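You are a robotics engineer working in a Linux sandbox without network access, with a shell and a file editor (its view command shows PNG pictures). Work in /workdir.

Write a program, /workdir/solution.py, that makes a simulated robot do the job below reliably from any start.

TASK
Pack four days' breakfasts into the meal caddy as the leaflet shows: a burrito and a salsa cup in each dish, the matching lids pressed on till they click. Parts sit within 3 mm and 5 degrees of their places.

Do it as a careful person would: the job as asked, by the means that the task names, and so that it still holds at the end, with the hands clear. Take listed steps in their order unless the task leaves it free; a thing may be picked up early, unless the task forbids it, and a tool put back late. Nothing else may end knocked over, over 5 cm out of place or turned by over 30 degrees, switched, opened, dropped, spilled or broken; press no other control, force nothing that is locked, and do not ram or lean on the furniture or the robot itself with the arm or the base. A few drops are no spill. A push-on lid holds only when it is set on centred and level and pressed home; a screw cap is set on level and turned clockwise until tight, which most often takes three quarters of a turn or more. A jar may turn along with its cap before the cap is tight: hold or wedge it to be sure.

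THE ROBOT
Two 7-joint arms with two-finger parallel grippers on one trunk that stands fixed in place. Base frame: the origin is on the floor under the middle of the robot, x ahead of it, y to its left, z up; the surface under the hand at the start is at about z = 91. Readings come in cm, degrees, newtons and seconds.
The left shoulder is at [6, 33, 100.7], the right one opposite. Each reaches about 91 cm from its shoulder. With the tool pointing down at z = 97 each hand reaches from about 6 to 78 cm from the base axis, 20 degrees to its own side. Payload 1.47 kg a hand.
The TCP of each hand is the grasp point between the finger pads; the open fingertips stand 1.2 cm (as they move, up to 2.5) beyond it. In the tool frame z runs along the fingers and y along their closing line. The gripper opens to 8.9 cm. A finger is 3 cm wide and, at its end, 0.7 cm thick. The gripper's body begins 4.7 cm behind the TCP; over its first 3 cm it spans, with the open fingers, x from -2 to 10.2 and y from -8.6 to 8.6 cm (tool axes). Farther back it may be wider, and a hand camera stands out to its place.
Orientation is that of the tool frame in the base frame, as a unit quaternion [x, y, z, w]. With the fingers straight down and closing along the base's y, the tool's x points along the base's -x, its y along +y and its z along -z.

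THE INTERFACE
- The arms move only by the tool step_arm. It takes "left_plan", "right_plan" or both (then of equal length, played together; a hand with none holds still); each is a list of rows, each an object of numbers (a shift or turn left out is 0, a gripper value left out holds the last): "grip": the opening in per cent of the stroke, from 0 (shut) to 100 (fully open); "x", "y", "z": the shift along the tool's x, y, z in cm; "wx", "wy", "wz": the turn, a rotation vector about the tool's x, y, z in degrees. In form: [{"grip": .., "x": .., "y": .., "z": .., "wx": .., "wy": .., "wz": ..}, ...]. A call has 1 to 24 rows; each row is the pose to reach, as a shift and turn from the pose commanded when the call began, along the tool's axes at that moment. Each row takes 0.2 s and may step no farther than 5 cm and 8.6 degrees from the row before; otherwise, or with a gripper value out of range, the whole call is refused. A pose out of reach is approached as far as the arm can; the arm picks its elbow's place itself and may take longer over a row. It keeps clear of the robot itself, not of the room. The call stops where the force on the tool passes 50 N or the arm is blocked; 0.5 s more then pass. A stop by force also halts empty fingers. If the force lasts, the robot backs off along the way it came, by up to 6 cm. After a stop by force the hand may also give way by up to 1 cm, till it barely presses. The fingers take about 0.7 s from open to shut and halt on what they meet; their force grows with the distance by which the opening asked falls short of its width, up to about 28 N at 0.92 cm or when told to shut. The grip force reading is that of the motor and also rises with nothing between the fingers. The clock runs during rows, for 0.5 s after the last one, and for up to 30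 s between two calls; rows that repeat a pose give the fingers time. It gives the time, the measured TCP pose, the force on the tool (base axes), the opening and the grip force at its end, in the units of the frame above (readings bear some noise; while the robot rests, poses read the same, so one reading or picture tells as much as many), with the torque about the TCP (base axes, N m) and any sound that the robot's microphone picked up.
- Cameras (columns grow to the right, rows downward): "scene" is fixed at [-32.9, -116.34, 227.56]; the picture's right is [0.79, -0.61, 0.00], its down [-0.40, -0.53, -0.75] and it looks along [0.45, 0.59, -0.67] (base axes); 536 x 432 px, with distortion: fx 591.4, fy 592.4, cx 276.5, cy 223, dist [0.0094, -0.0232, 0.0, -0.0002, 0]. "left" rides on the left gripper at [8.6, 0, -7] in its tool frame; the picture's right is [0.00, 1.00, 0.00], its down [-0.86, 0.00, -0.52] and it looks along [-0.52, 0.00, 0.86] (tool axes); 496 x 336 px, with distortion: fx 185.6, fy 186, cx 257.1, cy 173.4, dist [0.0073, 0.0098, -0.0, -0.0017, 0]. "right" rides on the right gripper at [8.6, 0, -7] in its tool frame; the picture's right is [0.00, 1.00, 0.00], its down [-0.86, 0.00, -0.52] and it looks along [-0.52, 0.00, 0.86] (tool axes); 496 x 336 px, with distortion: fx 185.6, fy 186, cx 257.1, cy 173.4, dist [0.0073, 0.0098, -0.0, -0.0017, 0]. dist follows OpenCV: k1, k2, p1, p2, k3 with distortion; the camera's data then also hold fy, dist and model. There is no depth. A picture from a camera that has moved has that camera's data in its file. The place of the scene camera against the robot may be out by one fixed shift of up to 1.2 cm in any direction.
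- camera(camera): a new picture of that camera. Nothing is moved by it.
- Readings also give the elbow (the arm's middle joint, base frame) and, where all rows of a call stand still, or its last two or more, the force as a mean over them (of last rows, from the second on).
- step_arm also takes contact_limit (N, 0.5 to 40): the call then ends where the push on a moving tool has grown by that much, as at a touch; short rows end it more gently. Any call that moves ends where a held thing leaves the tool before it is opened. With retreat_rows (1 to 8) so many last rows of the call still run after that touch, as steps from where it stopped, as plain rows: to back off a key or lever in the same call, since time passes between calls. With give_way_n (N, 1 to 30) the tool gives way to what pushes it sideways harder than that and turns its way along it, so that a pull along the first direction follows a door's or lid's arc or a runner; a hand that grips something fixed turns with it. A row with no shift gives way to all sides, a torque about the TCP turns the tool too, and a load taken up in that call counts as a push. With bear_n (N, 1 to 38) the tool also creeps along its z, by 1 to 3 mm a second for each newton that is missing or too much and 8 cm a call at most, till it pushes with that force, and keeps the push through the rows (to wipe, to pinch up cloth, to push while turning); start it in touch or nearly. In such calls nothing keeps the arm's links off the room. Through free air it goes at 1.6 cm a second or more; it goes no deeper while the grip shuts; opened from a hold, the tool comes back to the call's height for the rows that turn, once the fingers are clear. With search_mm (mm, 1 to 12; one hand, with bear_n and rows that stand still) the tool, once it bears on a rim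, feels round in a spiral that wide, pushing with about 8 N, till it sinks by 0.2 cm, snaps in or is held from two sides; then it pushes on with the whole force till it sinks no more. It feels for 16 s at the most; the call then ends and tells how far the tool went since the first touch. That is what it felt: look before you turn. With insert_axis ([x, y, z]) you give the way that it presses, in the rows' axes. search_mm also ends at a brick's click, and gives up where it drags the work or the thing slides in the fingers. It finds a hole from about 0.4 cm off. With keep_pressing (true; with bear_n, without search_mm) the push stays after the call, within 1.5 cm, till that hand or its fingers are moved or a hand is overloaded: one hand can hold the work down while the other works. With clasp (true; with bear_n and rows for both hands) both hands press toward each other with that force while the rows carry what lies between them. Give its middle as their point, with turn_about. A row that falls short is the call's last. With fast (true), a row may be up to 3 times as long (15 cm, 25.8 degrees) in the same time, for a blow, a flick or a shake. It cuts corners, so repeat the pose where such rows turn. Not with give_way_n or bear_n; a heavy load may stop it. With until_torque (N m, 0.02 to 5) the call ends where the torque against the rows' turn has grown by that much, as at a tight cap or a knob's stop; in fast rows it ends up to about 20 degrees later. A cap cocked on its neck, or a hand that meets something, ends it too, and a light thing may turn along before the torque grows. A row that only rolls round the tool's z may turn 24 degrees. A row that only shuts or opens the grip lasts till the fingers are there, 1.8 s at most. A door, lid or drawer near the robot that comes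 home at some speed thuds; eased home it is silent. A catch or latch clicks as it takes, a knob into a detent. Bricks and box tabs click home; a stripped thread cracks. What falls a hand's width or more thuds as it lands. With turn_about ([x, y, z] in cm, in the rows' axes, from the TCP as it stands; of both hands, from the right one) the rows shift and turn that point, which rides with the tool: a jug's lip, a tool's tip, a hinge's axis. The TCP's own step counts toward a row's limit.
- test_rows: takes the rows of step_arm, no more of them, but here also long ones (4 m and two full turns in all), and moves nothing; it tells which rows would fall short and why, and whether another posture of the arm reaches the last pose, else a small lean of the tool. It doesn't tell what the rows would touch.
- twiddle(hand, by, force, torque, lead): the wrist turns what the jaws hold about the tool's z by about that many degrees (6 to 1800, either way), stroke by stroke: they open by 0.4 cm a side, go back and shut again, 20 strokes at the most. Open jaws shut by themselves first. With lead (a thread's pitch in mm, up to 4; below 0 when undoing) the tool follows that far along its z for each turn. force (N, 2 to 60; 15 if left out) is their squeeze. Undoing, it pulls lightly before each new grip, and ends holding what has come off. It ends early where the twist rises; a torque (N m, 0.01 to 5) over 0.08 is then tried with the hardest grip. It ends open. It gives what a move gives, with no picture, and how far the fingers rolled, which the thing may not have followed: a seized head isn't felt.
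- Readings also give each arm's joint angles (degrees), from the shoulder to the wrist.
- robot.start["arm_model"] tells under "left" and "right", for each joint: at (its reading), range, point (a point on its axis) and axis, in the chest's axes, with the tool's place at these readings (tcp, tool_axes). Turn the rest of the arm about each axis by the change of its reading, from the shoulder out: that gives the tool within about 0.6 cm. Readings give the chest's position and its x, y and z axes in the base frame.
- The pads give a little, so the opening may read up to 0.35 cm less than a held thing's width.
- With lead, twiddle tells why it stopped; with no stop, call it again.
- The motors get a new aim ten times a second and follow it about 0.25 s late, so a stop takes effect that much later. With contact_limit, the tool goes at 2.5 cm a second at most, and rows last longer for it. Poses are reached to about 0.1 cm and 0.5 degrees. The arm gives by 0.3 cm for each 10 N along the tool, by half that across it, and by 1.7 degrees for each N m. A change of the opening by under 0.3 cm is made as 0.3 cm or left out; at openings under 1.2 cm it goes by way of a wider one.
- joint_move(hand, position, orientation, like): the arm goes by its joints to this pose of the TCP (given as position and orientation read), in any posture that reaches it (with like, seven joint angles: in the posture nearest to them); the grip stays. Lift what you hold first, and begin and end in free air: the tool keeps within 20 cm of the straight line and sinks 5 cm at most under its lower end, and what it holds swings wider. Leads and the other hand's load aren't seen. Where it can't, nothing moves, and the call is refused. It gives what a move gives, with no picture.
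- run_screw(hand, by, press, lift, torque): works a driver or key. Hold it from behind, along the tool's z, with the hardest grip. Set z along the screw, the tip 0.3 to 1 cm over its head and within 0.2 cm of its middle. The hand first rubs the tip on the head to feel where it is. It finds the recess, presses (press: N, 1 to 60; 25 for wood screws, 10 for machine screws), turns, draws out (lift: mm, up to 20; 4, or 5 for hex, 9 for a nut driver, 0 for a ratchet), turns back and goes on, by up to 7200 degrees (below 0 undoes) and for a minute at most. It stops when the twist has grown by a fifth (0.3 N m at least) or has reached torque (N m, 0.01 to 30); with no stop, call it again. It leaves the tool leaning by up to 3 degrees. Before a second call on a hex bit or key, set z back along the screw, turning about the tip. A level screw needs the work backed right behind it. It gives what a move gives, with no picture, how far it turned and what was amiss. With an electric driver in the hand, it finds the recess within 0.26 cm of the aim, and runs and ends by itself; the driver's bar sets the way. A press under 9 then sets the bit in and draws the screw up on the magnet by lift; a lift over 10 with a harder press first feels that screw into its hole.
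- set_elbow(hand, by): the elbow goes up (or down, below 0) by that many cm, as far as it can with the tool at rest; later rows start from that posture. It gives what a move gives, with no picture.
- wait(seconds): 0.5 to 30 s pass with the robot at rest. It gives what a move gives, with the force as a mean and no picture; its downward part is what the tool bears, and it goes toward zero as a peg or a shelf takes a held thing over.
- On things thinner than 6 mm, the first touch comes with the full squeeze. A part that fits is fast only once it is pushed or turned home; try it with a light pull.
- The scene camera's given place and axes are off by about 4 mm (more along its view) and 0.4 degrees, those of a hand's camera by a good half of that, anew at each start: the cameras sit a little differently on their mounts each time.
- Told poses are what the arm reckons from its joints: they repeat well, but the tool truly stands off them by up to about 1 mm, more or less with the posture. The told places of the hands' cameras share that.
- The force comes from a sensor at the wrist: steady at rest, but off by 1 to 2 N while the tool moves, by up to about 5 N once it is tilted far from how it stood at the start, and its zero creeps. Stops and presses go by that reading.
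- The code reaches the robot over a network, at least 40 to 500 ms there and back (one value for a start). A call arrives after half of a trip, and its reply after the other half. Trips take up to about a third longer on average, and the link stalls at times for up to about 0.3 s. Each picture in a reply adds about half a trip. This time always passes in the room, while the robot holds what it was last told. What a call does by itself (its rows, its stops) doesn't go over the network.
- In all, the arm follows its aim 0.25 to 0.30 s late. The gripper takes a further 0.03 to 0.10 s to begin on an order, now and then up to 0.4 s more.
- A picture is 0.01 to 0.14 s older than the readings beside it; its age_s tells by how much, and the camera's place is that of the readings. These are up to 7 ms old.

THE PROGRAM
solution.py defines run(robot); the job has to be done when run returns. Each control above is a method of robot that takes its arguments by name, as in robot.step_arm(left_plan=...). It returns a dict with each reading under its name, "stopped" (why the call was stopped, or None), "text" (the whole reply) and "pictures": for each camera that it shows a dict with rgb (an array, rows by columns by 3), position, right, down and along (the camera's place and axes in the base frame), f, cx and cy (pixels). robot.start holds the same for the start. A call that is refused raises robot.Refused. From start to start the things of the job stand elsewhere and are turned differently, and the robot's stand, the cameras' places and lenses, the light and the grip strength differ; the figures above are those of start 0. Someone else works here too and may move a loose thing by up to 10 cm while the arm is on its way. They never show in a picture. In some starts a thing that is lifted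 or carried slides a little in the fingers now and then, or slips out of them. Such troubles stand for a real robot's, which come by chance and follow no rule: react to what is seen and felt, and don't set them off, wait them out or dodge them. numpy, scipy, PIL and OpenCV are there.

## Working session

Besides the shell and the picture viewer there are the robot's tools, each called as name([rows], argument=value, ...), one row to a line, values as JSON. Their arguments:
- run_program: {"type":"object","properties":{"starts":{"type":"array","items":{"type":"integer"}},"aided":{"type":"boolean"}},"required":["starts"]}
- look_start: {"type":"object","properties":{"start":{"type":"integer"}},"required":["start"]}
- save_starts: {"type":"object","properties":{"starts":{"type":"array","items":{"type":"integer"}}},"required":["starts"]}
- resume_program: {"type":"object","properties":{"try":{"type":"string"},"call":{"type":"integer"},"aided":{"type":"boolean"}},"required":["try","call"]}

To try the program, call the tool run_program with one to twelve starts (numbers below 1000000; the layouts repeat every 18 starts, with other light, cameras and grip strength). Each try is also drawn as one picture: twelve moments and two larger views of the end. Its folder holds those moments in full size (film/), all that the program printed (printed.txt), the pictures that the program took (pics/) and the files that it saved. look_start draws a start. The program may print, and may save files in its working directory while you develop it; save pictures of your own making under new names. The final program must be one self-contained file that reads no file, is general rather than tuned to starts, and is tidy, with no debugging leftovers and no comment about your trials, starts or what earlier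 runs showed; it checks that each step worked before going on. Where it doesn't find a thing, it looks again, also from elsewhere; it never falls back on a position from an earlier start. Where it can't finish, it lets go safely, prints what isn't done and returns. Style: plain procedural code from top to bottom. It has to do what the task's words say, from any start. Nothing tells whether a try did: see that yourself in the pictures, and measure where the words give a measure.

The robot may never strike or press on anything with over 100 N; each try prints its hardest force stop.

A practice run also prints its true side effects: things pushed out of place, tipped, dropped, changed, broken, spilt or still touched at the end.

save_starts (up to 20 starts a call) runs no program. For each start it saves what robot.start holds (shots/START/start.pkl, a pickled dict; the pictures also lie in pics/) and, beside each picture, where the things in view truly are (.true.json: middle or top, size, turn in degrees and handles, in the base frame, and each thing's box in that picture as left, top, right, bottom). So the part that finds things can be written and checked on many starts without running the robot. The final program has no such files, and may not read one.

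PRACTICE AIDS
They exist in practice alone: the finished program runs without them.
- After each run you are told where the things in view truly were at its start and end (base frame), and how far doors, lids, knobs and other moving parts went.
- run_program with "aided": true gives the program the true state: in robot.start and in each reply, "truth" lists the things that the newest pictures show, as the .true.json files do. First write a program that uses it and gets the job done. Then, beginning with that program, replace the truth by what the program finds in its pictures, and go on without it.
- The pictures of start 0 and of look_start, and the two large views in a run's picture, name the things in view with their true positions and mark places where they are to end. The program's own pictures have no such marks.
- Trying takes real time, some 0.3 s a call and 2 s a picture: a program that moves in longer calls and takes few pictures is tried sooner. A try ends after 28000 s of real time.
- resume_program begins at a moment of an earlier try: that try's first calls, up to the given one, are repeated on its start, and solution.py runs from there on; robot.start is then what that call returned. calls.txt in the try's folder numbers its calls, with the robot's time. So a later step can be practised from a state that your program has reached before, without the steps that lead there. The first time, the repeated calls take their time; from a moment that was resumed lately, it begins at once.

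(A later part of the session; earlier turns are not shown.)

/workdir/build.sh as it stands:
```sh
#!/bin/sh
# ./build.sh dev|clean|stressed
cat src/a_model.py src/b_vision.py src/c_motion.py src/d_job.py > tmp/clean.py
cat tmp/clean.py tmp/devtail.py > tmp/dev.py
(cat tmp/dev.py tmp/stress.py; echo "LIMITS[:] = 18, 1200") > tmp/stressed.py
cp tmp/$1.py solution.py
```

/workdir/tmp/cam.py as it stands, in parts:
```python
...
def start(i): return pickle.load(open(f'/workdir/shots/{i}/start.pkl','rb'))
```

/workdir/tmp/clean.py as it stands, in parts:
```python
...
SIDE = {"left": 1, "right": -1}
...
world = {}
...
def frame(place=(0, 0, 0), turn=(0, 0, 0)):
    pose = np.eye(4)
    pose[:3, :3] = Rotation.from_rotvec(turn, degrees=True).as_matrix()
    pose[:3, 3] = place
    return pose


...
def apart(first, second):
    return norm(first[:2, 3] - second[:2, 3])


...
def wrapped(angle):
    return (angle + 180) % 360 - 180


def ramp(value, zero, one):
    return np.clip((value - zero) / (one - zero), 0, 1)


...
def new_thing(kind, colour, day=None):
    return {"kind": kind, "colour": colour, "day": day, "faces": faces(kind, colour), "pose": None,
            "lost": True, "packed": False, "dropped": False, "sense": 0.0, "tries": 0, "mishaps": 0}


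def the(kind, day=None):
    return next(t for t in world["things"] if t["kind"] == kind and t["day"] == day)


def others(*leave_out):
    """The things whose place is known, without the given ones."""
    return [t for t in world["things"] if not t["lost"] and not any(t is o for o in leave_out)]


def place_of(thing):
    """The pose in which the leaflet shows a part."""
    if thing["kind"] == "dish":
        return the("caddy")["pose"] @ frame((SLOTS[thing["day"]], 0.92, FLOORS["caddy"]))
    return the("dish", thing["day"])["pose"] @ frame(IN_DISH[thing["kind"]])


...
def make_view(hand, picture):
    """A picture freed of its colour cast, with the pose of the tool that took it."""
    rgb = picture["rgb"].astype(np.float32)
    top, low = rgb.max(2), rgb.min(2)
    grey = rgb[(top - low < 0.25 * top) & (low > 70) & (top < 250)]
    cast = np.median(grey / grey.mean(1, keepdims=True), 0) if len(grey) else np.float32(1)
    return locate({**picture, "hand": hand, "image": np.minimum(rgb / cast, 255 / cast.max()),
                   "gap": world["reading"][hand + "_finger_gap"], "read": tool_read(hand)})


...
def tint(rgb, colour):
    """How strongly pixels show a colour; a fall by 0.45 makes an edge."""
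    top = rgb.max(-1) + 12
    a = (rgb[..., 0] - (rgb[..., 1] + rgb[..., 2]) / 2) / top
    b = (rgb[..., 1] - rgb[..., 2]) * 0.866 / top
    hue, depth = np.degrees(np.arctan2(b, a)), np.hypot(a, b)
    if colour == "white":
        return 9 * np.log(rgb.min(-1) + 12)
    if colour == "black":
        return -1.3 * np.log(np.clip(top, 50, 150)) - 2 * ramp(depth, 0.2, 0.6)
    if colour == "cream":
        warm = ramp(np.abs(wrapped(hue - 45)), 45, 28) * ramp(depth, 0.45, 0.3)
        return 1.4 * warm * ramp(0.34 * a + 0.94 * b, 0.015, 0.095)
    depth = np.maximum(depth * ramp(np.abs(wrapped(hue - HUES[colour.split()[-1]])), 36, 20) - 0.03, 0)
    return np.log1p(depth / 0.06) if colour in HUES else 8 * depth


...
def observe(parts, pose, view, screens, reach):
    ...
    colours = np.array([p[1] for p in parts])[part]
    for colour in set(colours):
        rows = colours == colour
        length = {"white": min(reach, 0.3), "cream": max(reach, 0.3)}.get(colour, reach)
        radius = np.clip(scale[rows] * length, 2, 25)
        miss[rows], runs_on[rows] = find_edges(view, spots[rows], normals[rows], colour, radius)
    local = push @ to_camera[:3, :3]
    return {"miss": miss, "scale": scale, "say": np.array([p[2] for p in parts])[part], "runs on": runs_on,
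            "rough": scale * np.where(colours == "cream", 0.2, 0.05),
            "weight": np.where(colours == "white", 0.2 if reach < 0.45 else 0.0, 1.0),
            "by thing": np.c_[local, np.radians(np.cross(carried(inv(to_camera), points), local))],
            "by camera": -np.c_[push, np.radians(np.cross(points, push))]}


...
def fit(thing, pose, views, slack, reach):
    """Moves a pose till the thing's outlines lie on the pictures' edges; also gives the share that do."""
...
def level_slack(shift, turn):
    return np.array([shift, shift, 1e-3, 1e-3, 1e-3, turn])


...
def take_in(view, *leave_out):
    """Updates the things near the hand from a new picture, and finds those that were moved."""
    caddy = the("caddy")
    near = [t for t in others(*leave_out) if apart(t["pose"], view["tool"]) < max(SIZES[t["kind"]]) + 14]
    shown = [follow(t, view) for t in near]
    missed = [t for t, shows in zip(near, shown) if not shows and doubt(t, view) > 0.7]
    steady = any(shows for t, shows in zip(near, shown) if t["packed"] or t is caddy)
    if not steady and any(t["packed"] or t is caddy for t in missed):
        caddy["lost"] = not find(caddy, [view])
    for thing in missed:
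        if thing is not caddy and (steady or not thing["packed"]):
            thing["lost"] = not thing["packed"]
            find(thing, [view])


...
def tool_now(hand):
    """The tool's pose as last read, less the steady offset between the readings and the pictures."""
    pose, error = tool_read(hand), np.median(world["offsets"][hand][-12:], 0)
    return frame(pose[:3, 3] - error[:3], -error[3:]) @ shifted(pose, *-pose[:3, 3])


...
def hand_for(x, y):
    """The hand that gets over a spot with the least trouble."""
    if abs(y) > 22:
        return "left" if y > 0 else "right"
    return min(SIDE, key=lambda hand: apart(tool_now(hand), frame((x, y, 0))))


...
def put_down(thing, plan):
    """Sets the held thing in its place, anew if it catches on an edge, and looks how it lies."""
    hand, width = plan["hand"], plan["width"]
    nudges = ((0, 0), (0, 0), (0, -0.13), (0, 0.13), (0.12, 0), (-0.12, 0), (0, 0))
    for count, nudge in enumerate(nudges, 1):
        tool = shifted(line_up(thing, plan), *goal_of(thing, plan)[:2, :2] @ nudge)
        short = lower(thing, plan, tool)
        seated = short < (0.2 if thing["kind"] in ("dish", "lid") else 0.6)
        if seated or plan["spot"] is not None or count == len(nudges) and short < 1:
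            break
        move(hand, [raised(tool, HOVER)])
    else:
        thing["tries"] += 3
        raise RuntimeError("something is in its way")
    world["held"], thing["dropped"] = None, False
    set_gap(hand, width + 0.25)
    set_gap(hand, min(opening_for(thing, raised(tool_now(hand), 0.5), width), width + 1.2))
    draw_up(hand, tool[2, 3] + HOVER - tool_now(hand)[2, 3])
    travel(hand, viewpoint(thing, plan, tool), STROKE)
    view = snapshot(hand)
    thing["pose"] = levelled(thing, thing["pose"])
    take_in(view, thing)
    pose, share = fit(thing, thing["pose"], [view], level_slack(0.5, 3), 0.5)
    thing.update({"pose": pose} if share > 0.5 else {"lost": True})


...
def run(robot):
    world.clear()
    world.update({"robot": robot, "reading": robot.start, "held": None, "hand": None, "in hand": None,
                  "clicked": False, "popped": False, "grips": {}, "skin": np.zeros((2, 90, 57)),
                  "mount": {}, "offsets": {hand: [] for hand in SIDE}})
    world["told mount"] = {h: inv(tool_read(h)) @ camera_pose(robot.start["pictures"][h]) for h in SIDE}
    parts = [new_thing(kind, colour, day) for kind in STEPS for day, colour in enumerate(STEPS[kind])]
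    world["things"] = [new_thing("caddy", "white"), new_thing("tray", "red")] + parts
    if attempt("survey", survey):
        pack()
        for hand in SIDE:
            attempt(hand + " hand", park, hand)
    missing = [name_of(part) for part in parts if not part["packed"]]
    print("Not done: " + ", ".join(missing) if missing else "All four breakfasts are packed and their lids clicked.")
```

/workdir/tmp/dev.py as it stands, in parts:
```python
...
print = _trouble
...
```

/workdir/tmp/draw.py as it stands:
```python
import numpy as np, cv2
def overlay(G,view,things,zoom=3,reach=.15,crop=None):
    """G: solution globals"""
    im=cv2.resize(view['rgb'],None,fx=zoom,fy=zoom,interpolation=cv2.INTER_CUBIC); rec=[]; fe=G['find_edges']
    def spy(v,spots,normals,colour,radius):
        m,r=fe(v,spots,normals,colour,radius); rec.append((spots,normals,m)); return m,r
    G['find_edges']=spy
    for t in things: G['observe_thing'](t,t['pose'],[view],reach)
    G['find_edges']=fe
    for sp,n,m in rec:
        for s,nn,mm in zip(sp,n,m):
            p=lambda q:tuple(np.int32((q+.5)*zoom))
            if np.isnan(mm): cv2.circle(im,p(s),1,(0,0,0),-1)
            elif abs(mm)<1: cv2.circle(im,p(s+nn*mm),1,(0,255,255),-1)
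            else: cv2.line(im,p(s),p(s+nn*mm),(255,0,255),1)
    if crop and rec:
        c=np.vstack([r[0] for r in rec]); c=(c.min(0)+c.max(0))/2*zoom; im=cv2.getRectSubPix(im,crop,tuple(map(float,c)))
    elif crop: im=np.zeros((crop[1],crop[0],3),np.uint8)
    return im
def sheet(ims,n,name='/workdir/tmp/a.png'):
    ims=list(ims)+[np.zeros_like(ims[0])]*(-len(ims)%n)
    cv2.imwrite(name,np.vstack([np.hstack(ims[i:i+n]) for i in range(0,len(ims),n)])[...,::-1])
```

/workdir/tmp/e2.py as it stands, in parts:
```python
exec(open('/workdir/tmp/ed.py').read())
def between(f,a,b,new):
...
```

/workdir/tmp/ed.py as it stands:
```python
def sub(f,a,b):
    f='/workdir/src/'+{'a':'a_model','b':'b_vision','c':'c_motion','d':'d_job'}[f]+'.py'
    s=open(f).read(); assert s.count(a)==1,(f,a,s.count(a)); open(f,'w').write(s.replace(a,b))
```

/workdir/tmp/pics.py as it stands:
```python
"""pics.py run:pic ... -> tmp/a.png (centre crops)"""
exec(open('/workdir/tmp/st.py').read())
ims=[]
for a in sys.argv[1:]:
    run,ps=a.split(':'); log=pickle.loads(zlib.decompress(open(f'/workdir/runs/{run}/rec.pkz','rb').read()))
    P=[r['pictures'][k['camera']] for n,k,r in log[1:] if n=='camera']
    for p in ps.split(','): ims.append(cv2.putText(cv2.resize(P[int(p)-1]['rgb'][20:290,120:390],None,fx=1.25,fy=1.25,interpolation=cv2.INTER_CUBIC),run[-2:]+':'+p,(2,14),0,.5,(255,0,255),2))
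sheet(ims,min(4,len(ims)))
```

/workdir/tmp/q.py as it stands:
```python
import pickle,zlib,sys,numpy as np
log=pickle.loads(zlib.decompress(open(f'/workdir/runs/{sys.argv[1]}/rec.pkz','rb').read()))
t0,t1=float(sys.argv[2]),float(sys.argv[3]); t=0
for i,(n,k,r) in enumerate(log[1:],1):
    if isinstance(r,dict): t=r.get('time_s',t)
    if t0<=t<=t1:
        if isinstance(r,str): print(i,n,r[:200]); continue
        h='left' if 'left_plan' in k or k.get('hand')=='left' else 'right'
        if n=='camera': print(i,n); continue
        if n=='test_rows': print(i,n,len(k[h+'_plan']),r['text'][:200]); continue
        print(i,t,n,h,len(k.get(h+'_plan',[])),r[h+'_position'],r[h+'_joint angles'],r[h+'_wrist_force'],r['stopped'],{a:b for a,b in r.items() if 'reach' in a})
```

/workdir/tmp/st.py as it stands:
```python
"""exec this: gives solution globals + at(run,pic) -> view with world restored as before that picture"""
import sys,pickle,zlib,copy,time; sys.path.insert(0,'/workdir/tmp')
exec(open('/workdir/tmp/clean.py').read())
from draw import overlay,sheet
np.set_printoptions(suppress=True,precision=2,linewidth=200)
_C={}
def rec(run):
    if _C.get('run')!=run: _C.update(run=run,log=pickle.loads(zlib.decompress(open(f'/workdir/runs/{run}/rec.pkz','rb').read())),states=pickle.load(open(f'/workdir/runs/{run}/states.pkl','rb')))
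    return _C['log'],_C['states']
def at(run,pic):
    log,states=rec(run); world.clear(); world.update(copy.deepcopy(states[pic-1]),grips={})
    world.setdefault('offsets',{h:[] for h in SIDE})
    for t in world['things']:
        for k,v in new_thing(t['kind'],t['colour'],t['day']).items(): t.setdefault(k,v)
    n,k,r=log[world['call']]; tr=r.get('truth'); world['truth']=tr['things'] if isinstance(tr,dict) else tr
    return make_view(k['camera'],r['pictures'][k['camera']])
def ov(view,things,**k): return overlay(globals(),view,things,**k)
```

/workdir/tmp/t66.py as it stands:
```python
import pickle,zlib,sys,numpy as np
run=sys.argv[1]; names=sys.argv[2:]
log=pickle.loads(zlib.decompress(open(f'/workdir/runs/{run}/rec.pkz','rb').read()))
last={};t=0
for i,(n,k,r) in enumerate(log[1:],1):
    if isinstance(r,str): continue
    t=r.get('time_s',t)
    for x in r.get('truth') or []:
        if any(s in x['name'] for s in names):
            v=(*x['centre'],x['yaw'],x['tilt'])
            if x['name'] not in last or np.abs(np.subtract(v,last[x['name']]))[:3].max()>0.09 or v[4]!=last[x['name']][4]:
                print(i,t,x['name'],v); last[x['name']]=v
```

```bash
cd /workdir && tmp/lg 019_start72 577 746 "pic\|gap" | cut -c1-130 | head -90; python tmp/t66.py 019_start72 "chilled burrito" | tail -12
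```

```text
 577.4 TESTDROP WED lid (42.45 -.05 20.88 y-88.4 t0.0)
 577.4 TROUBLE WED lid: test drop
 585.8 FALLEN WED lid True (42.47 -1.41 3.78 y-95.1 t22.0) .08 .05 .10 .12 .08 .07 e [.13 .1 -.14] dyaw -2.1 tilt 22
 585.8 follow caddy [-.08 -.11 .19] .87 e [.11 .19 .05] dyaw .0 tilt 0
 585.8 WAYOUT WED lid (42.47 -1.41 3.78 y-95.1 t22.0) [-1.6 1.92 0 ]
 598.5 SLIDE WED lid
 600.9 FALLEN WED lid True (41.97 -1.11 3.64 y-94.0 t16.8) .08 .07 .23 .18 .01 .02 e [.12 .07 -.03] dyaw -2.0 tilt 17
 600.9 PLAN WED lid try 5 right cost 12.4 take (41.18 -2.01 7.17 y178.1 t156.8) put (44.19 -.22 6.59 y-178.2 t170.0) 
 606.4 follow caddy [.14 .12 -.34] .73 e [.26 .04 .05] dyaw -.3 tilt 0
 606.4 follow WED dish [-.02 -.03 -.05] .75 e [.1 .01 0 ] dyaw -.2 tilt 0
 606.4 follow WED burrito [. 0 .] .24 e [.12 .24 0 ] dyaw -.7 tilt 0
 606.4 follow WED cup [-.55 .19 .04] .90 e [.11 -.03 .05] dyaw .0 tilt 0
 606.4 follow WED lid [.1 .01 -.15] .89 e [.11 -.04 -.04] dyaw -2.2 tilt 17
 606.4 PLAN WED cup try 2 right cost 1.9 take (50.48 .43 6.36 y-148.1 t170.0) put (50.65 -.13 6.36 y-148.2 t170.0) 
 609.5 follow WED cup [-.08 0 -.02] .88 e [.05 .03 .05] dyaw .0 tilt 0
 609.5 follow caddy [-.04 -.11 .24] .56 e [.15 .07 .05] dyaw -.1 tilt 0
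 613.8 fingers [0 .1 .02 1.35 0 ] .94 .94
 616.7 fingers [.01 .01 -.01 .84 .01] .96 .96
 616.7 held e [.04 .04 .01] dyaw .0 tilt 2
 616.7 follow WED dish [-.08 .04 -.17] .91 e [.04 .07 0 ] dyaw -.1 tilt 0
 616.7 follow WED burrito [. 0 .] .00 e [.12 .44 0 ] dyaw 1.3 tilt 0
 616.7 follow WED lid [. 0 .] .00 e [1.39 -.81 .2 ] dyaw -2.8 tilt 2
 616.7 DOUBT WED burrito .87
 616.7 find WED burrito False (41.72 -.16 1.60 y-86.7 t0.0) .00 .00 .26 .00 .21 .32 s0.00 e [.12 .44 0 ] dyaw 1.3 tilt 0
 620.0 lower 4.83 touch [.92 0 -4.74 .12 .22 .13]
 622.3 fingers [0 -.49 .64 -12.88 .01] .63 .97
 622.3 held SLID [-.49 .64 -12.88] e [.31 .04 .13] dyaw .0 tilt 17
 622.3 follow WED dish [.05 .02 .13] .91 e [.06 .02 0 ] dyaw .1 tilt 0
 622.3 follow WED burrito [. 0 .] .00 e [.12 .44 0 ] dyaw 1.3 tilt 0
 622.3 follow WED lid [. 0 .] .00 e [1.59 -.71 .3 ] dyaw -2.8 tilt 5
 622.3 DOUBT WED burrito .91
 622.3 find WED burrito False (41.72 -.16 1.60 y-86.7 t0.0) .00 .02 .14 .24 .00 .00 s0.00 e [.12 .44 0 ] dyaw 1.3 tilt 0
 625.5 fingers [0 -.12 -.02 -.82 0 ] .97 .97
 625.5 held e [.07 -.02 .01] dyaw .0 tilt 0
 625.5 follow WED dish [.04 -.03 -.14] .90 e [.04 -.02 0 ] dyaw -.1 tilt 0
 625.5 follow WED burrito [. 0 .] .00 e [.12 .44 0 ] dyaw 1.3 tilt 0
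 625.5 follow WED lid [. 0 .] .03 e [1.39 -.81 .2 ] dyaw -2.8 tilt 0
 625.5 DOUBT WED burrito .85
 625.5 DOUBT WED lid .68
 625.5 find WED burrito False (41.72 -.16 1.60 y-86.7 t0.0) .00 .16 .00 .00 .00 .00 s0.00 e [.12 .44 0 ] dyaw 1.3 tilt 0
 628.8 lower 3.8 touch [1.81 -.02 -4.09 .05 .09 .2 ]
 631.3 fingers [-.01 -.38 .85 -10.04 .01] .65 .97
 631.3 held SLID [-.38 .85 -10.04] e [.32 .03 .19] dyaw .0 tilt 19
 631.3 follow WED dish [.01 0 -.19] .91 e [.04 .07 0 ] dyaw -.3 tilt 0
 631.3 follow WED burrito [. 0 .] .00 e [.12 .44 0 ] dyaw 1.3 tilt 0
 631.3 follow WED lid [. 0 .] .10 e [1.79 -.71 .4 ] dyaw -1.8 tilt 6
 631.3 DOUBT WED burrito .85
 631.3 DOUBT WED lid .52
 631.3 find WED burrito False (41.72 -.16 1.60 y-86.7 t0.0) .00 .00 .02 .23 .00 .00 s0.00 e [.12 .44 0 ] dyaw 1.3 tilt 0
 633.6 fingers [-.01 -.09 0 -1.33 0 ] .97 .97
 633.6 held e [.12 -.01 .07] dyaw .0 tilt 3
 633.6 follow WED dish [.04 .02 -.16] .90 e [.06 .04 0 ] dyaw -.4 tilt 0
 633.6 follow WED burrito [. 0 .] .00 e [.12 .54 0 ] dyaw 1.3 tilt 0
 633.6 follow WED lid [. 0 .] .00 e [1.69 -.91 .2 ] dyaw -1.8 tilt 0
 637.4 lower 3.02 touch [2.56 0 -3.93 -.14 -.03 .23]
 639.7 fingers [0 -.03 .22 -1.68 .01] .97 .97
 639.7 held SLID [.07 .21 0 ] e [.15 .04 .04] dyaw .0 tilt 5
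 639.7 follow WED dish [.01 0 -.14] .90 e [.06 .03 0 ] dyaw -.6 tilt 0
 639.7 follow WED burrito [. 0 .] .00 e [.12 .54 0 ] dyaw 1.3 tilt 0
 639.7 follow WED lid [. 0 .] .09 e [1.79 -.91 0 ] dyaw -1.8 tilt 2
 643.3 lower 2.84 touch [2.56 -.05 -3.97 .08 -.01 .03]
 645.7 fingers [0 -.02 0 -.03 0 ] .97 .97
 645.7 held e [.12 -.02 0 ] dyaw .0 tilt 1
 645.7 follow WED dish [.03 -.04 .32] .90 e [.01 .1 0 ] dyaw -.3 tilt 0
 645.7 follow WED burrito [. 0 .] .00 e [.42 .44 0 ] dyaw 3.3 tilt 0
 645.7 follow WED lid [. 0 .] .00 e [2.89 -1.21 .1 ] dyaw .2 tilt 1
 652.9 lower .22 touch [1.19 -.01 -1.74 .2 -.19 -.11]
 657.9 follow WED dish [. .04 .11] .67 e [.05 .1 0 ] dyaw -.2 tilt 0
 657.9 follow WED burrito [. 0 .] .00 e [.52 .24 0 ] dyaw 3.3 tilt 0
 657.9 follow WED lid [. 0 .] .00 
 657.9 DOUBT WED burrito .54
 657.9 DOUBT WED lid .88
 657.9 find WED lid False (41.96 -1.19 3.68 y-93.8 t17.0) .00 .31 .16 .22 .06 .19 s1.01 
 657.9 put WED cup [.05 .11 0 29.99] .96 e [.04 .06 .05] dyaw .0 tilt 0
 660.0 follow caddy [-.09 .06 .02] .61 e [.2 .1 .05] dyaw -.1 tilt 0
 660.0 DOUBT WED burrito .52
 662.4 FALLEN WED lid True (37.67 -.30 2.89 y-86.1 t17.0) .10 .04 .05 .14 .12 .11 e [0 .06 -.08] dyaw .9 tilt 15
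 662.4 follow caddy [-.09 -.07 .12] .75 e [.12 .19 .05] dyaw .0 tilt 0
 670.1 PLAN WED lid try 7 left cost 5.4 take (37.53 .73 6.47 y2.4 t163.1) put (44.59 -.29 6.59 y1.8 t170.0) 
 675.6 follow caddy [.16 -.05 -.02] .84 e [.08 .02 .05] dyaw .0 tilt 0
 675.6 follow WED dish [0 . -.] .17 e [.05 .1 0 ] dyaw -.2 tilt 0
 675.6 follow WED burrito [. 0 .] .00 e [.52 .24 0 ] dyaw 3.3 tilt 0
 677.1 follow WED lid [.11 .1 -.04] .95 e [.09 -.03 0 ] dyaw .9 tilt 15
 677.1 follow THU lid [-.47 .17 -.95] .58 
 683.8 fingers [.02 -.05 .04 .33 -.83] .93 .96 .93 .93
 683.8 held e [.16 0 -.12] dyaw .6 tilt 2
 683.8 follow WED dish [0 . -.] .00 e [.05 .1 0 ] dyaw -.2 tilt 0
 683.8 follow WED burrito [. 0 .] .00 e [.62 .34 0 ] dyaw 3.3 tilt 0
 683.8 follow THU lid [.39 -.13 .62] .95 
 689.4 lower .44 touch [-.01 -.02 -.45 -.1 -.22 .09]
499 741.4 chilled burrito (41.2, -0.4, 94.4, 0.0, 0)
499 741.4 chilled burrito (41.2, 16.9, 94.4, 3.0, 0)
499 741.4 chilled burrito (41.6, 8.3, 94.4, 2.0, 0)
499 741.4 chilled burrito (42.1, -9.0, 94.4, 2.0, 0)
500 744.7 chilled burrito (41.2, -0.4, 94.4, 0.0, 0)
500 744.7 chilled burrito (41.2, 16.9, 94.4, 3.0, 0)
500 744.7 chilled burrito (41.6, 8.3, 94.4, 2.0, 0)
500 744.7 chilled burrito (42.1, -9.0, 94.4, 2.0, 0)
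501 746.0 chilled burrito (41.2, -0.4, 94.4, 0.0, 0)
501 746.0 chilled burrito (41.2, 16.9, 94.4, 3.0, 0)
501 746.0 chilled burrito (41.6, 8.3, 94.4, 2.0, 0)
501 746.0 chilled burrito (42.1, -9.0, 94.4, 2.0, 0)
```

```bash
cd /workdir && tmp/lg 019_start76 749 800 "gap\|follow" | cut -c1-130 | head -24; tmp/lg 019_start76 960 1030 "gap\|follow\|DOUBT" | cut -c1-130 | head -14
```

```text
 749.6 TESTDROP WED lid (50.22 8.46 7.95 y-174.5 t0.0)
 749.6 TROUBLE WED lid: test drop
 759.0 pic 100 call 415
 760.4 pic 101 call 417
 760.4 FALLEN WED lid True (52.34 8.44 3.20 y-174.8 t41.9) .07 .03 .05 .39 .21 .04 e [-.03 .04 -.03] dyaw .2 tilt 43
 760.4 WAYOUT WED lid (52.34 8.44 3.20 y-174.8 t41.9) [-.72 7.97 0 ]
 776.2 SLIDE WED lid
 779.5 pic 102 call 423
 781.0 pic 103 call 425
 781.0 FALLEN WED lid False (51.62 16.41 3.20 y-174.8 t41.9) .05 .16 .19 .11 .13 .14 
 787.1 pic 104 call 427
 787.1 FALLEN WED lid True (52.24 8.67 3.17 y-174.6 t42.3) .05 .02 .01 .12 .12 .06 e [-.02 -.02 -.07] dyaw .4 tilt 43
 787.1 WAYOUT WED lid (52.24 8.67 3.17 y-174.6 t42.3) [-.47 4.98 0 ]
 961.9 pic 121 call 497
 963.3 pic 122 call 499
 963.3 FALLEN WED lid True (52.35 8.67 3.19 y-174.7 t42.3) .06 .15 .17 .16 .15 .07 e [-.11 -.04 -.05] dyaw .3 tilt 43
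 972.6 PLAN TUE lid try 1 right cost 109.6 take (61.76 -45.46 3.71 y166.8 t170.0) put (58.88 8.79 6.59 y95.3 t170.0) 
 976.6 pic 123 call 504
 980.4 pic 124 call 506
 985.5 pic 125 call 509
 985.5 fingers [0 -.11 -.01 -.08 .15] .94 .94 .94 .94
 990.9 TESTDROP TUE lid (58.78 4.03 12.05 y-169.1 t0.3)
 990.9 TROUBLE TUE lid: test drop
 999.1 pic 126 call 515
1001.3 pic 127 call 517
1001.3 FALLEN TUE lid True (59.93 .64 3.11 y-175.9 t23.0) .01 .10 .38 .36 .38 .31 e [-.2 -.01 .07] dyaw -1.9 tilt 22
1025.2 PLAN TUE lid try 3 right cost 125.7 take (61.27 -.65 6.58 y-81.3 t137.1) put (58.94 8.54 6.79 y-84.6 t155.0) 
```

```bash
cd /workdir; ls runs/019*/states.pkl; python tmp/pics.py 019_start76:100,101,104 019_start72:96; python tmp/q.py 019_start76 760 777 | cut -c1-260
```

```text
runs/019_start72/states.pkl
runs/019_start75/states.pkl
416 760.4 step_arm left 2 [41.19, 15.55, 107.07] [-15.4, -49.9, 38.2, 142.9, 24.7, 50.5, 8.3] [-0.6, 0.7, 0.9] None {}
417 camera
418 767.6 step_arm left 13 [53.46, 8.61, 104.52] [-3.5, 13.7, 35.5, 89.7, -8.0, 79.9, -52.1] [-0.7, 0.7, 0.8] None {}
419 770.3 step_arm left 24 [53.62, 8.58, 101.03] [-3.8, 13.6, 35.0, 95.6, -8.2, 73.4, -51.7] [-0.1, 1.2, 1.6] stopped in row 10 (left hand): the force on the tool changed by as much as was asked; the commanded pose now lies on the row's line, as far along as t
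420 775.0 step_arm left 20 [52.84, 16.54, 100.94] [-10.9, 4.3, 31.4, 105.5, -2.4, 70.7, -63.5] [0.6, -0.8, 3.3] None {}
421 776.2 step_arm left 2 [52.83, 16.56, 105.79] [-10.6, 3.8, 31.2, 98.2, -2.1, 78.6, -63.8] [-0.5, 0.7, 0.6] None {}
```

View /workdir/tmp/a.png

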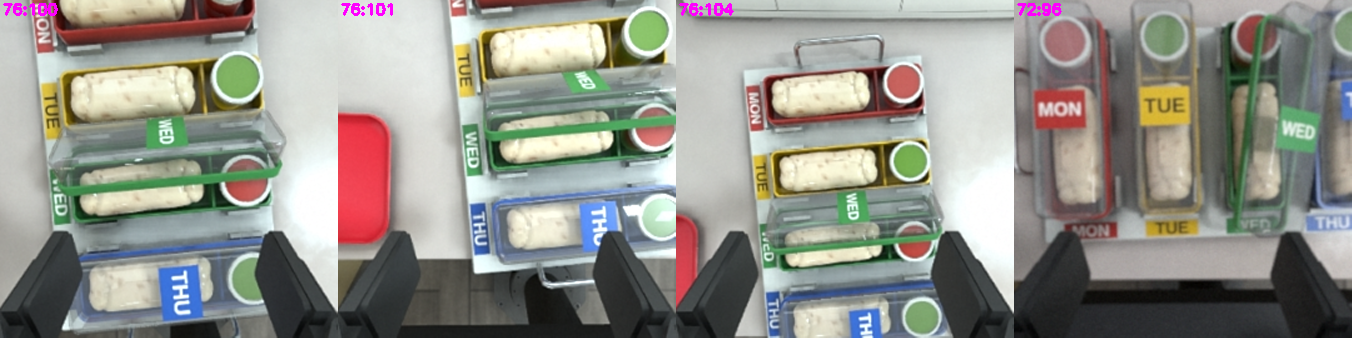

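```bash
cd /workdir; grep -h "lower\|PLAN\|press\|HEARD" runs/019_start81/out.txt | awk '$1>480' | cut -c1-120 | head -30; tmp/lg 019_start77 317 412 "pic\|gap\|follow .* dish\|follow caddy" | cut -c1-140
```

```text
 483.0   HEARD snap
 488.0   press True
 488.0 PLAN WED lid try 1 right cost 2.5 take (66.85 -18.04 3.49 y-175.8 t180.0) put (58.47 3.18 6.37 y-2.2 t180.0)  
 526.8 PLAN WED lid try 3 left cost 0.4 take (58.38 3.16 6.37 y178.1 t180.0) put (58.55 3.09 6.37 y178.0 t180.0)  
 547.1   lower 0.49 touch [ 0.01  0.03 -0.49 -0.02  0.   -0.04]
 554.7   lower 0.49 touch [-0.03  0.01 -0.49 -0.02  0.   -0.04]
 562.2   lower 0.49 touch [ 0.03  0.01 -0.49 -0.03  0.   -0.04]
 570.0   lower 0.43 touch [ 0.   -0.04 -0.43 -0.03 -0.11 -0.05]
 577.4   lower 0.48 touch [-0.02  0.07 -0.48 -0.03  0.   -0.05]
 585.6   lower 0.04 touch [-0.01 -0.03 -0.04  0.2   0.11 -0.05]
 592.7   HEARD snap
 597.6   press True
 601.8 PLAN MON lid try 1 right cost 6.9 take (69.93 -27.11 3.93 y176.1 t141.0) put (58.50 20.39 6.81 y178.0 t141.0)  
 626.0   lower 0.06 touch [ 0.03 -0.   -0.05  0.33 -0.18 -0.03]
 639.1   HEARD snap
 644.6   press True
 650.1 PLAN TUE lid try 1 right cost 16.2 take (70.30 -44.70 3.71 y-174.6 t170.0) put (44.32 -21.96 3.71 y-90.0 t170.0) 
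 669.5   lower 0.02 touch [-0.   -0.   -0.02  0.21 -0.03 -0.27]
 678.5 PLAN TUE lid try 2 left cost 0.8 take (44.31 -21.43 3.71 y89.9 t170.0) put (58.55 11.43 6.59 y178.7 t170.0)  
 703.4   lower 0.33 touch [ 0.11 -0.02 -0.32 -0.23  0.1  -0.01]
 711.7   lower 0.04 touch [ 0.04 -0.04 -0.03  0.12 -0.02  0.02]
 719.1   HEARD snap
 723.9   press True
 318.7 follow THU burrito [.03 -.06 .12] .93 e [-.13 .11 0 ] dyaw -.1 tilt 0
 323.9 fingers [0 .11 -.15 1.42 .14] .89 .89
 326.0 TESTOFF THU burrito
 330.1 fingers [0 .03 -.1 1.28 .23] .89 .89
 330.1 held e [-.22 0 -.02] dyaw .0 tilt 1
 337.6 lower .02 free [.62 0 -.77 -.03 .14 -.19]
 343.3 put THU burrito [.11 -.33 0 .25] .86 e [-.08 .01 0 ] dyaw .7 tilt 0
 351.9 PLAN THU burrito try 2 right cost 23.5 take (59.42 -20.79 5.75 y-176.3 t180.0) put (59.75 -20.66 5.75 y-176.6 t180.0) 
 354.8 follow THU burrito [0 . -.] .48 e [-.08 .01 0 ] dyaw .7 tilt 0
 354.8 find THU burrito False (59.42 -20.79 1.60 y-86.3 t0.0) .48 .00 .48 .09 .00 .22 s0.00 e [-.08 .01 0 ] dyaw .7 tilt 0
 357.6 find THU burrito False (59.42 -20.79 1.60 y-86.3 t0.0) .70 .10 .11 .23 .04 .03 s0.00 e [-.08 .01 0 ] dyaw .7 tilt 0
 359.6 find THU burrito False (59.42 -20.79 1.60 y-86.3 t0.0) .61 .60 .07 .61 .10 .00 s0.00 e [-.08 .01 0 ] dyaw .7 tilt 0
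 359.6 FALLEN THU burrito True (59.32 -20.84 1.60 y-86.2 t0.0) .23 .65 .91 .67 .67 .67 e [-.18 -.04 0 ] dyaw .8 tilt 0
 359.6 PLAN THU burrito try 4 right cost 23.5 take (59.32 -20.84 5.75 y-176.2 t180.0) put (59.76 -20.67 5.75 y-176.2 t180.0) 
 365.8 follow THU burrito [0 0 .] .48 e [-.18 -.04 0 ] dyaw .8 tilt 0
 365.8 find THU burrito False (59.32 -20.84 1.60 y-86.2 t0.0) .52 .53 .48 .27 .02 .23 s0.00 e [-.18 -.04 0 ] dyaw .8 tilt 0
 368.5 find THU burrito True (59.35 -20.75 1.60 y-86.3 t0.0) .81 s0.00 e [-.15 .05 0 ] dyaw .7 tilt 0
 368.5 PLAN THU burrito try 6 right cost 23.5 take (59.35 -20.75 5.75 y-176.3 t180.0) put (59.78 -20.59 5.75 y-176.6 t180.0) 
 374.1 follow THU burrito [0 0 -.] .49 e [-.15 .05 0 ] dyaw .7 tilt 0
 374.1 find THU burrito False (59.35 -20.75 1.60 y-86.3 t0.0) .51 .00 .51 .00 .27 .26 s0.00 e [-.15 .05 0 ] dyaw .7 tilt 0
 376.9 find THU burrito False (59.35 -20.75 1.60 y-86.3 t0.0) .51 .09 .00 .00 .10 .05 s0.00 e [-.15 .05 0 ] dyaw .7 tilt 0
 378.9 find THU burrito False (59.35 -20.75 1.60 y-86.3 t0.0) .48 .48 .65 .04 .03 .64 s0.00 e [-.15 .05 0 ] dyaw .7 tilt 0
 378.9 FALLEN THU burrito False (59.35 -20.75 1.60 y-86.3 t0.0) .50 .06 .66 .89 .16 .16 e [-.15 .05 0 ] dyaw .7 tilt 0
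 382.6 find THU burrito True (59.38 -20.72 1.60 y-86.3 t0.0) .80 s0.00 e [-.12 .08 0 ] dyaw .7 tilt 0
 382.6 PLAN THU burrito try 8 right cost 23.5 take (59.38 -20.72 5.75 y-176.3 t180.0) put (59.79 -20.54 5.75 y-176.7 t180.0) 
 389.0 follow THU burrito [.04 -.07 .06] .62 e [-.19 .03 0 ] dyaw .8 tilt 0
 393.9 fingers [.02 -.06 -.11 1.18 .41] .91 .91
 397.1 fingers [0 .11 -.02 -.18 .23] .73 .72
 397.1 held e [-.17 .07 .03] dyaw .4 tilt 0
 405.0 lower .03 free [-.02 .03 -.16 .05 -.12 -.27]
 410.8 put THU burrito [.04 -.04 0 1.48] .66 e [-.2 .06 0 ] dyaw .9 tilt 0
```

```bash
cd /workdir; ls runs/019*/states.pkl; grep " pic" runs/019_start77/out.txt | awk '$1>340 && $1<392' | tr -s ' ' | tr '\n' ';'; grep "put .* burrito" runs/019_start77/out.txt | cut -c1-150; tmp/lg 019_start81 526 590 "pic\|gap\|follow caddy\|cup\|burrito" | cut -c1-130
```

```text
runs/019_start72/states.pkl
runs/019_start73/states.pkl
runs/019_start75/states.pkl
runs/019_start76/states.pkl
runs/019_start77/states.pkl
runs/019_start78/states.pkl
 343.3 pic 45 call 184; 354.8 pic 46 call 189; 357.6 pic 47 call 191; 359.6 pic 48 call 193; 365.8 pic 49 call 196; 368.5 pic 50 call 198; 374.1 pic 51 call 201; 376.9 pic 52 call 203; 378.9 pic 53 call 205; 382.6 pic 54 call 207; 389.0 pic 55 call 210; 247.7   put MON burrito  [-0.07  0.01  0.    1.82] 0.92 est-true [-0.11  0.08  0.  ] dyaw 0.8 tilt 0
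 274.0   put TUE burrito  [ 0.08  0.    0.   -0.65] 0.89 est-true [-0.08  0.09  0.  ] dyaw -0.9 tilt 0
 309.9   put WED burrito  [ 0.13  0.06 -0.   -0.72] 0.92 est-true [-0.07  0.04  0.  ] dyaw 0.7 tilt 0
 343.3   put THU burrito  [ 0.11 -0.33  0.    0.25] 0.86 est-true [-0.08  0.01  0.  ] dyaw 0.7 tilt 0
 410.8   put THU burrito  [ 0.04 -0.04 -0.    1.48] 0.66 est-true [-0.2   0.06  0.  ] dyaw 0.9 tilt 0
 526.8 FALLEN WED lid True (58.38 3.16 2.88 y-91.9 t0.0) .35 .08 .11 .01 .00 .98 e [-.12 -.04 -.02] dyaw .1 tilt 0
 526.8 PLAN WED lid try 3 left cost .4 take (58.38 3.16 6.37 y178.1 t180.0) put (58.55 3.09 6.37 y178.0 t180.0) 
 532.7 follow WED dish [0 . -.] .00 e [.05 -.11 0 ] dyaw .0 tilt 0
 532.7 follow WED lid [-.09 -.01 -.16] .94 e [-.13 .05 -.02] dyaw -.1 tilt 0
 534.0 follow WED lid [-.05 .03 -.07] .94 e [-.09 .01 -.02] dyaw .0 tilt 0
 534.0 follow WED dish [0 . -.] .00 e [.05 -.11 0 ] dyaw .0 tilt 0
 538.9 fingers [0 -.02 .05 -.06 .06] .95 .95 .95 .95
 541.6 fingers [0 . -.01 .2 .04] .92 .95 .92 .95
 541.6 held e [-.06 -.01 0 ] dyaw .0 tilt 0
 541.6 follow WED dish [0 . -.] .00 e [.05 -.11 0 ] dyaw .0 tilt 0
 547.1 lower .49 touch [.01 .03 -.49 -.02 0 -.04]
 549.1 fingers [.01 0 0 .13 .05] .95 .95 .95 .95
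 549.1 held e [-.08 -.01 -.04] dyaw .0 tilt 0
 549.1 follow WED dish [0 . -.] .00 e [.05 -.11 0 ] dyaw .0 tilt 0
 554.7 lower .49 touch [-.03 .01 -.49 -.02 0 -.04]
 556.7 fingers [0 0 -.01 .11 .06] .92 .95 .92 .95
 556.7 held e [-.06 .01 -.02] dyaw .0 tilt 0
 556.7 follow WED dish [0 . -.] .00 e [.05 -.11 0 ] dyaw .0 tilt 0
 562.2 lower .49 touch [.03 .01 -.49 -.03 0 -.04]
 564.2 fingers [0 0 -.01 .1 .07] .95 .95 .95 .95
 564.2 held e [-.05 .01 0 ] dyaw -.4 tilt 0
 564.2 follow WED dish [0 . -.] .00 e [.05 -.11 0 ] dyaw .0 tilt 0
 570.0 lower .43 touch [0 -.04 -.43 -.03 -.11 -.05]
 572.0 fingers [0 0 -.01 .1 .09] .92 .95 .95 .95
 572.0 held e [-.01 -.01 .01] dyaw .1 tilt 0
 572.0 follow WED dish [0 . -.] .00 e [.15 -.11 0 ] dyaw .0 tilt 0
 577.4 lower .48 touch [-.02 .07 -.48 -.03 0 -.05]
 579.4 fingers [.01 0 -.01 .1 .07] .92 .95 .92 .95
 579.4 held e [-.05 .02 0 ] dyaw -.1 tilt 0
 579.4 follow WED dish [0 . -.] .00 e [.15 -.11 0 ] dyaw .0 tilt 0
 585.6 lower .04 touch [-.01 -.03 -.04 .2 .11 -.05]
```

```bash
cd /workdir && ./build.sh dev && python - <<'E'
exec(open('/workdir/tmp/st.py').read())
ims=[]
for p in (46,49,52,55):
    v=at('019_start77',p); t=the('burrito',3)
    ims.append(ov(v,[t],zoom=2,reach=.4,crop=(300,440)))
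for p in (46,):
    v=at('019_start77',p); c=np.uint8(np.clip(tint(v['image'],'cream')*180,0,255)); ims.append(cv2.resize(np.dstack([c]*3)[20:240,180:330],(300,440)))
sheet(ims,5)
E
```

```text
(no output)
```

View /workdir/tmp/a.png

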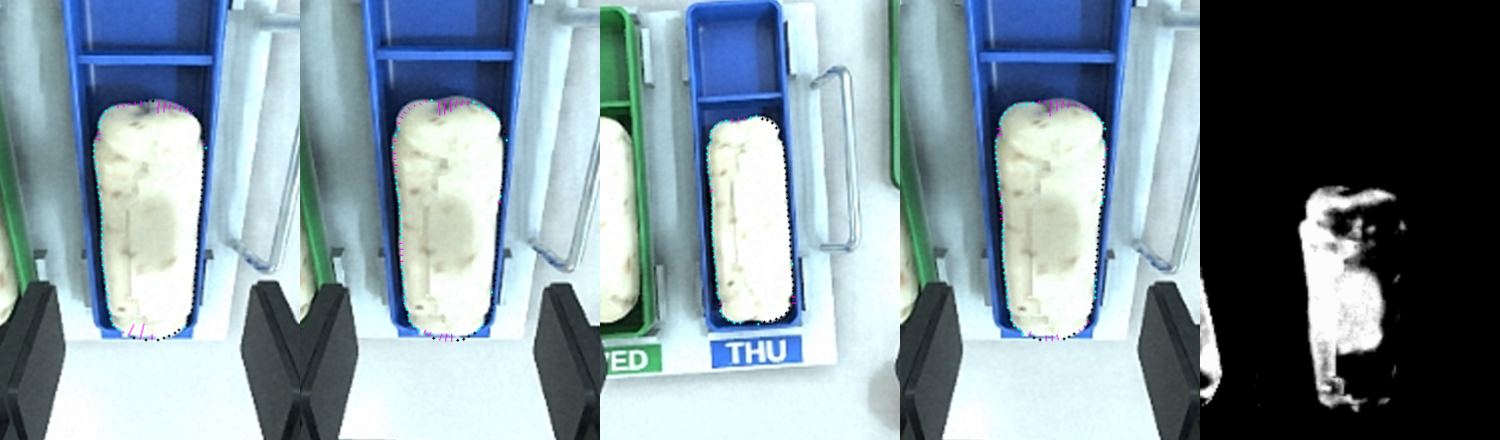

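```bash
cd /workdir && python - <<'E'
exec(open('/workdir/tmp/st.py').read())
ims=[]
for p,d in ((9,1),(10,1),(21,0),(22,0),(24,0)):
    v=at('019_start75',p); t=the('dish',d)
    if p in (10,22,24): t['pose']=place_of(t)
    ims.append(ov(v,[t],zoom=2,reach=.4,crop=(300,520)))
sheet(ims,5)
E
cat tmp/t_bur.py | head -30
```

```text
import glob
exec(open('/workdir/tmp/st.py').read())
A={'burrito':[],'cup':[],'dish':[]}
for run in sys.argv[1:]:
    run=run.split('/')[-1]
    log=pickle.loads(zlib.decompress(open(f'/workdir/runs/{run}/rec.pkz','rb').read()))
    tr=[r['truth'] for n,k,r in log[1:] if not isinstance(r,str) and r.get('truth')][-1]
    P=lambda x:frame(x['centre'],(0,0,x['yaw'])); c=[x for x in tr if 'caddy' in x['name']][0]
    row=[]
    for day,col in enumerate(COLOURS):
        d=[x for x in tr if x['name']==col+' burrito dish']
        if not d: continue
        A['dish'].append(offset(P(c)@frame((SLOTS[day],1.0,0)),P(d[0]))[:2])
        for kind in ('burrito','cup'):
            g=P(d[0])@frame(IN_DISH[kind]); x=[x for x in tr if x['name'].split()[-1]==kind and apart(P(x),g)<3]
            if x:
                o=offset(g,P(x[0])); A[kind].append(o[:2])
                if kind=='burrito': row.append('%.2f,%.2f'%tuple(o[:2]))
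    print(run,*row)
for k,v in A.items(): v=np.array(v); print(k,len(v),'mean',v.mean(0),'sd',v.std(0),'max',norm(v,axis=1).max())
```

View /workdir/tmp/a.png

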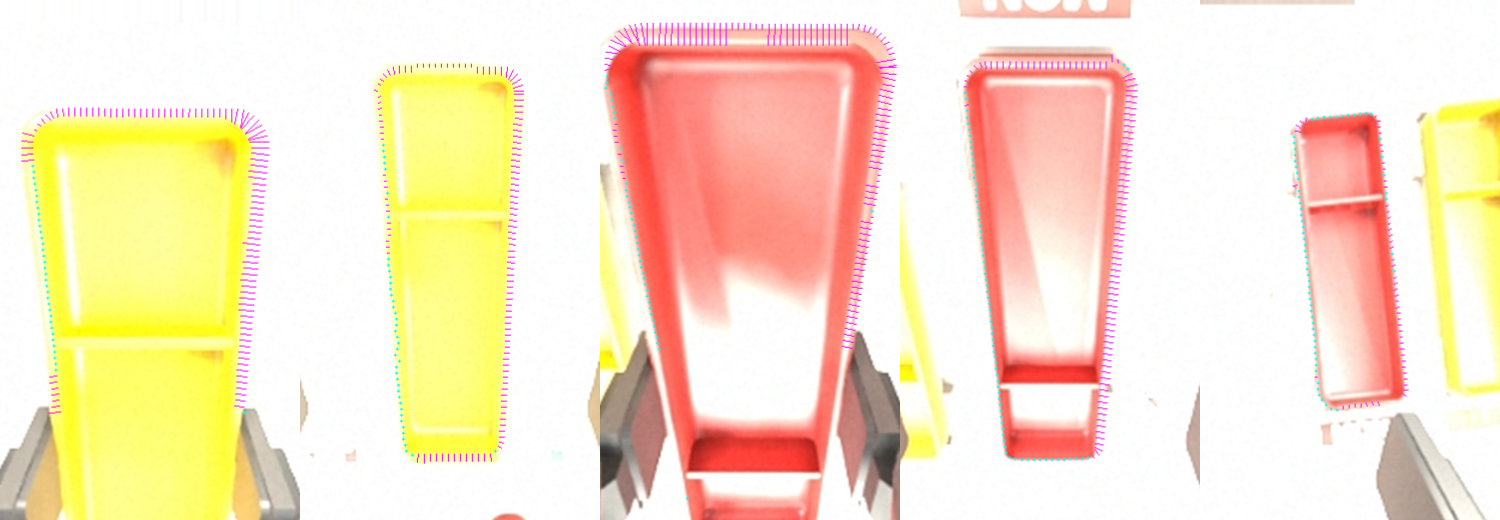

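```bash
cd /workdir && cp -r src tmp/src019 && cat > tmp/e3.py <<'E'
exec(open('/workdir/tmp/ed.py').read())
# clipped white
sub('b','"image": np.minimum(rgb / cast, 255 / cast.max()),','"image": np.minimum(rgb * cast.max() / cast, 255),')
sub('b','''        warm = ramp(np.abs(wrapped(hue - 45)), 45, 28) * ramp(depth, 0.45, 0.3)
        return 1.4 * warm * ramp(0.34 * a + 0.94 * b, 0.015, 0.095)
''','''        warm = ramp(np.abs(wrapped(hue - 45)), 45, 28) * ramp(0.34 * a + 0.94 * b, 0.015, 0.095)
        return 1.4 * np.minimum(warm + ramp(rgb[..., 0], 230, 250), 1) * ramp(depth, 0.45, 0.3)
''')
sub('b','''scale * np.where(colours == "cream", 0.2, 0.05),''','''scale * np.where(colours == "cream", 0.2, 0.25 if view["hand"] in world["dazzled"] else 0.05),''')
sub('b','''    caddy = the("caddy")
    near = [t for t in others(*leave_out)''','''    if view["hand"] in world["dazzled"]:
        return
    caddy = the("caddy")
    near = [t for t in others(*leave_out)''')
sub('d','''    """The hand that gets over a spot with the least trouble."""
    if abs(y) > 22:
        return "left" if y > 0 else "right"
    return min(SIDE, key=lambda hand: apart(tool_now(hand), frame((x, y, 0))))
''','''    """The hand that gets a good look at a spot with the least trouble."""
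    if abs(y) > 22 + 8 * len(world["dazzled"]):
        return "left" if y > 0 else "right"
    return min(SIDE, key=lambda hand: (hand in world["dazzled"], apart(tool_now(hand), frame((x, y, 0)))))
''')
sub('d','''{"pose": pose} if share > 0.5 else {"lost": True}''','''{"pose": pose} if share > 0.5 and hand not in world["dazzled"] else {"lost": True}''')
sub('d','''    parts = [new_thing(kind''','''    world["dazzled"] = [h for h in SIDE if np.median(robot.start["pictures"][h]["rgb"]) > 235][:1]
    parts = [new_thing(kind''')
E
python tmp/e3.py; sed -i "s/world.setdefault('offsets'/world.setdefault('dazzled',['left']*run.endswith('75')); world.setdefault('skin',np.zeros((2,90,57))); world.setdefault('offsets'/" tmp/st.py; cp tmp/clean.py tmp/old.py; ./build.sh dev
cat > tmp/t12.py <<'E'
"""burrito fit bench old vs new code over recorded pictures"""
import glob
exec(open('/workdir/tmp/st.py').read())
O={}; exec(open('/workdir/tmp/old.py').read(),O); O['world']=world
R=[]
for d in sorted(sum([glob.glob(a) for a in sys.argv[1:]],[])):
    run=d.split('/')[-1]; log,states=rec(run); rows=[]
    for p in range(7,len(states)+1):
        v=at(run,p); n,k,r=log[world['call']]; vo=O['make_view'](k['camera'],r['pictures'][k['camera']])
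        for t in others():
            if t['kind']!='burrito' or t is world['held'] or the('lid',t['day'])['tries']>1 or the('lid',t['day'])['packed'] or world['held'] and world['held']['kind']=='lid' or apart(t['pose'],v['tool'])>10: continue
            x=[x for x in world['truth'] if x['name']=='chilled burrito' and norm(x['centre']-t['pose'][:3,3]-(0,0,1.8))<.8 and x['tilt']<3]
            if not x: continue
            a,b=O['fit'](t,t['pose'],[vo],level_slack(.5,3),.5),fit(t,t['pose'],[v],level_slack(.5,3),.5)
            rows.append((a[1],b[1],norm(a[0][:2,3]-x[0]['centre'][:2]),norm(b[0][:2,3]-x[0]['centre'][:2])))
    rows=np.array(rows); R.append(rows); ch=np.abs(rows[:,0]-rows[:,1])>.03
    print(run,len(rows),rows.mean(0),'changed',ch.sum(),rows[ch].mean(0) if ch.any() else '','worst',np.round((rows[:,1]-rows[:,0]).min(),2),flush=True)
E
timeout 570 python tmp/t12.py 'runs/019_start7[679]' 'runs/017_start5[4589]' 'runs/017_start6[13]' 'runs/017_start71'
```

```text
017_start54 49 [0.8  0.8  0.14 0.14] changed 4 [0.75 0.81 0.28 0.32] worst -0.04
017_start55 50 [0.8  0.82 0.14 0.14] changed 9 [0.76 0.86 0.17 0.18] worst -0.04
017_start58 51 [0.83 0.83 0.1  0.1 ] changed 0  worst -0.01
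017_start59 63 [0.8  0.81 0.17 0.17] changed 7 [0.72 0.8  0.24 0.25] worst -0.05
017_start61 48 [0.77 0.8  0.13 0.11] changed 9 [0.7  0.87 0.26 0.19] worst -0.05
017_start63 39 [0.79 0.79 0.17 0.17] changed 2 [0.76 0.85 0.14 0.16] worst -0.01
017_start71 59 [0.82 0.82 0.19 0.19] changed 2 [0.72 0.72 0.24 0.24] worst -0.04
019_start76 53 [0.89 0.89 0.14 0.14] changed 1 [0.84 0.92 0.1  0.09] worst -0.02
019_start77 90 [0.77 0.83 0.15 0.14] changed 28 [0.66 0.83 0.14 0.12] worst -0.01
019_start79 58 [0.77 0.83 0.13 0.11] changed 10 [0.56 0.87 0.25 0.15] worst -0.03
```

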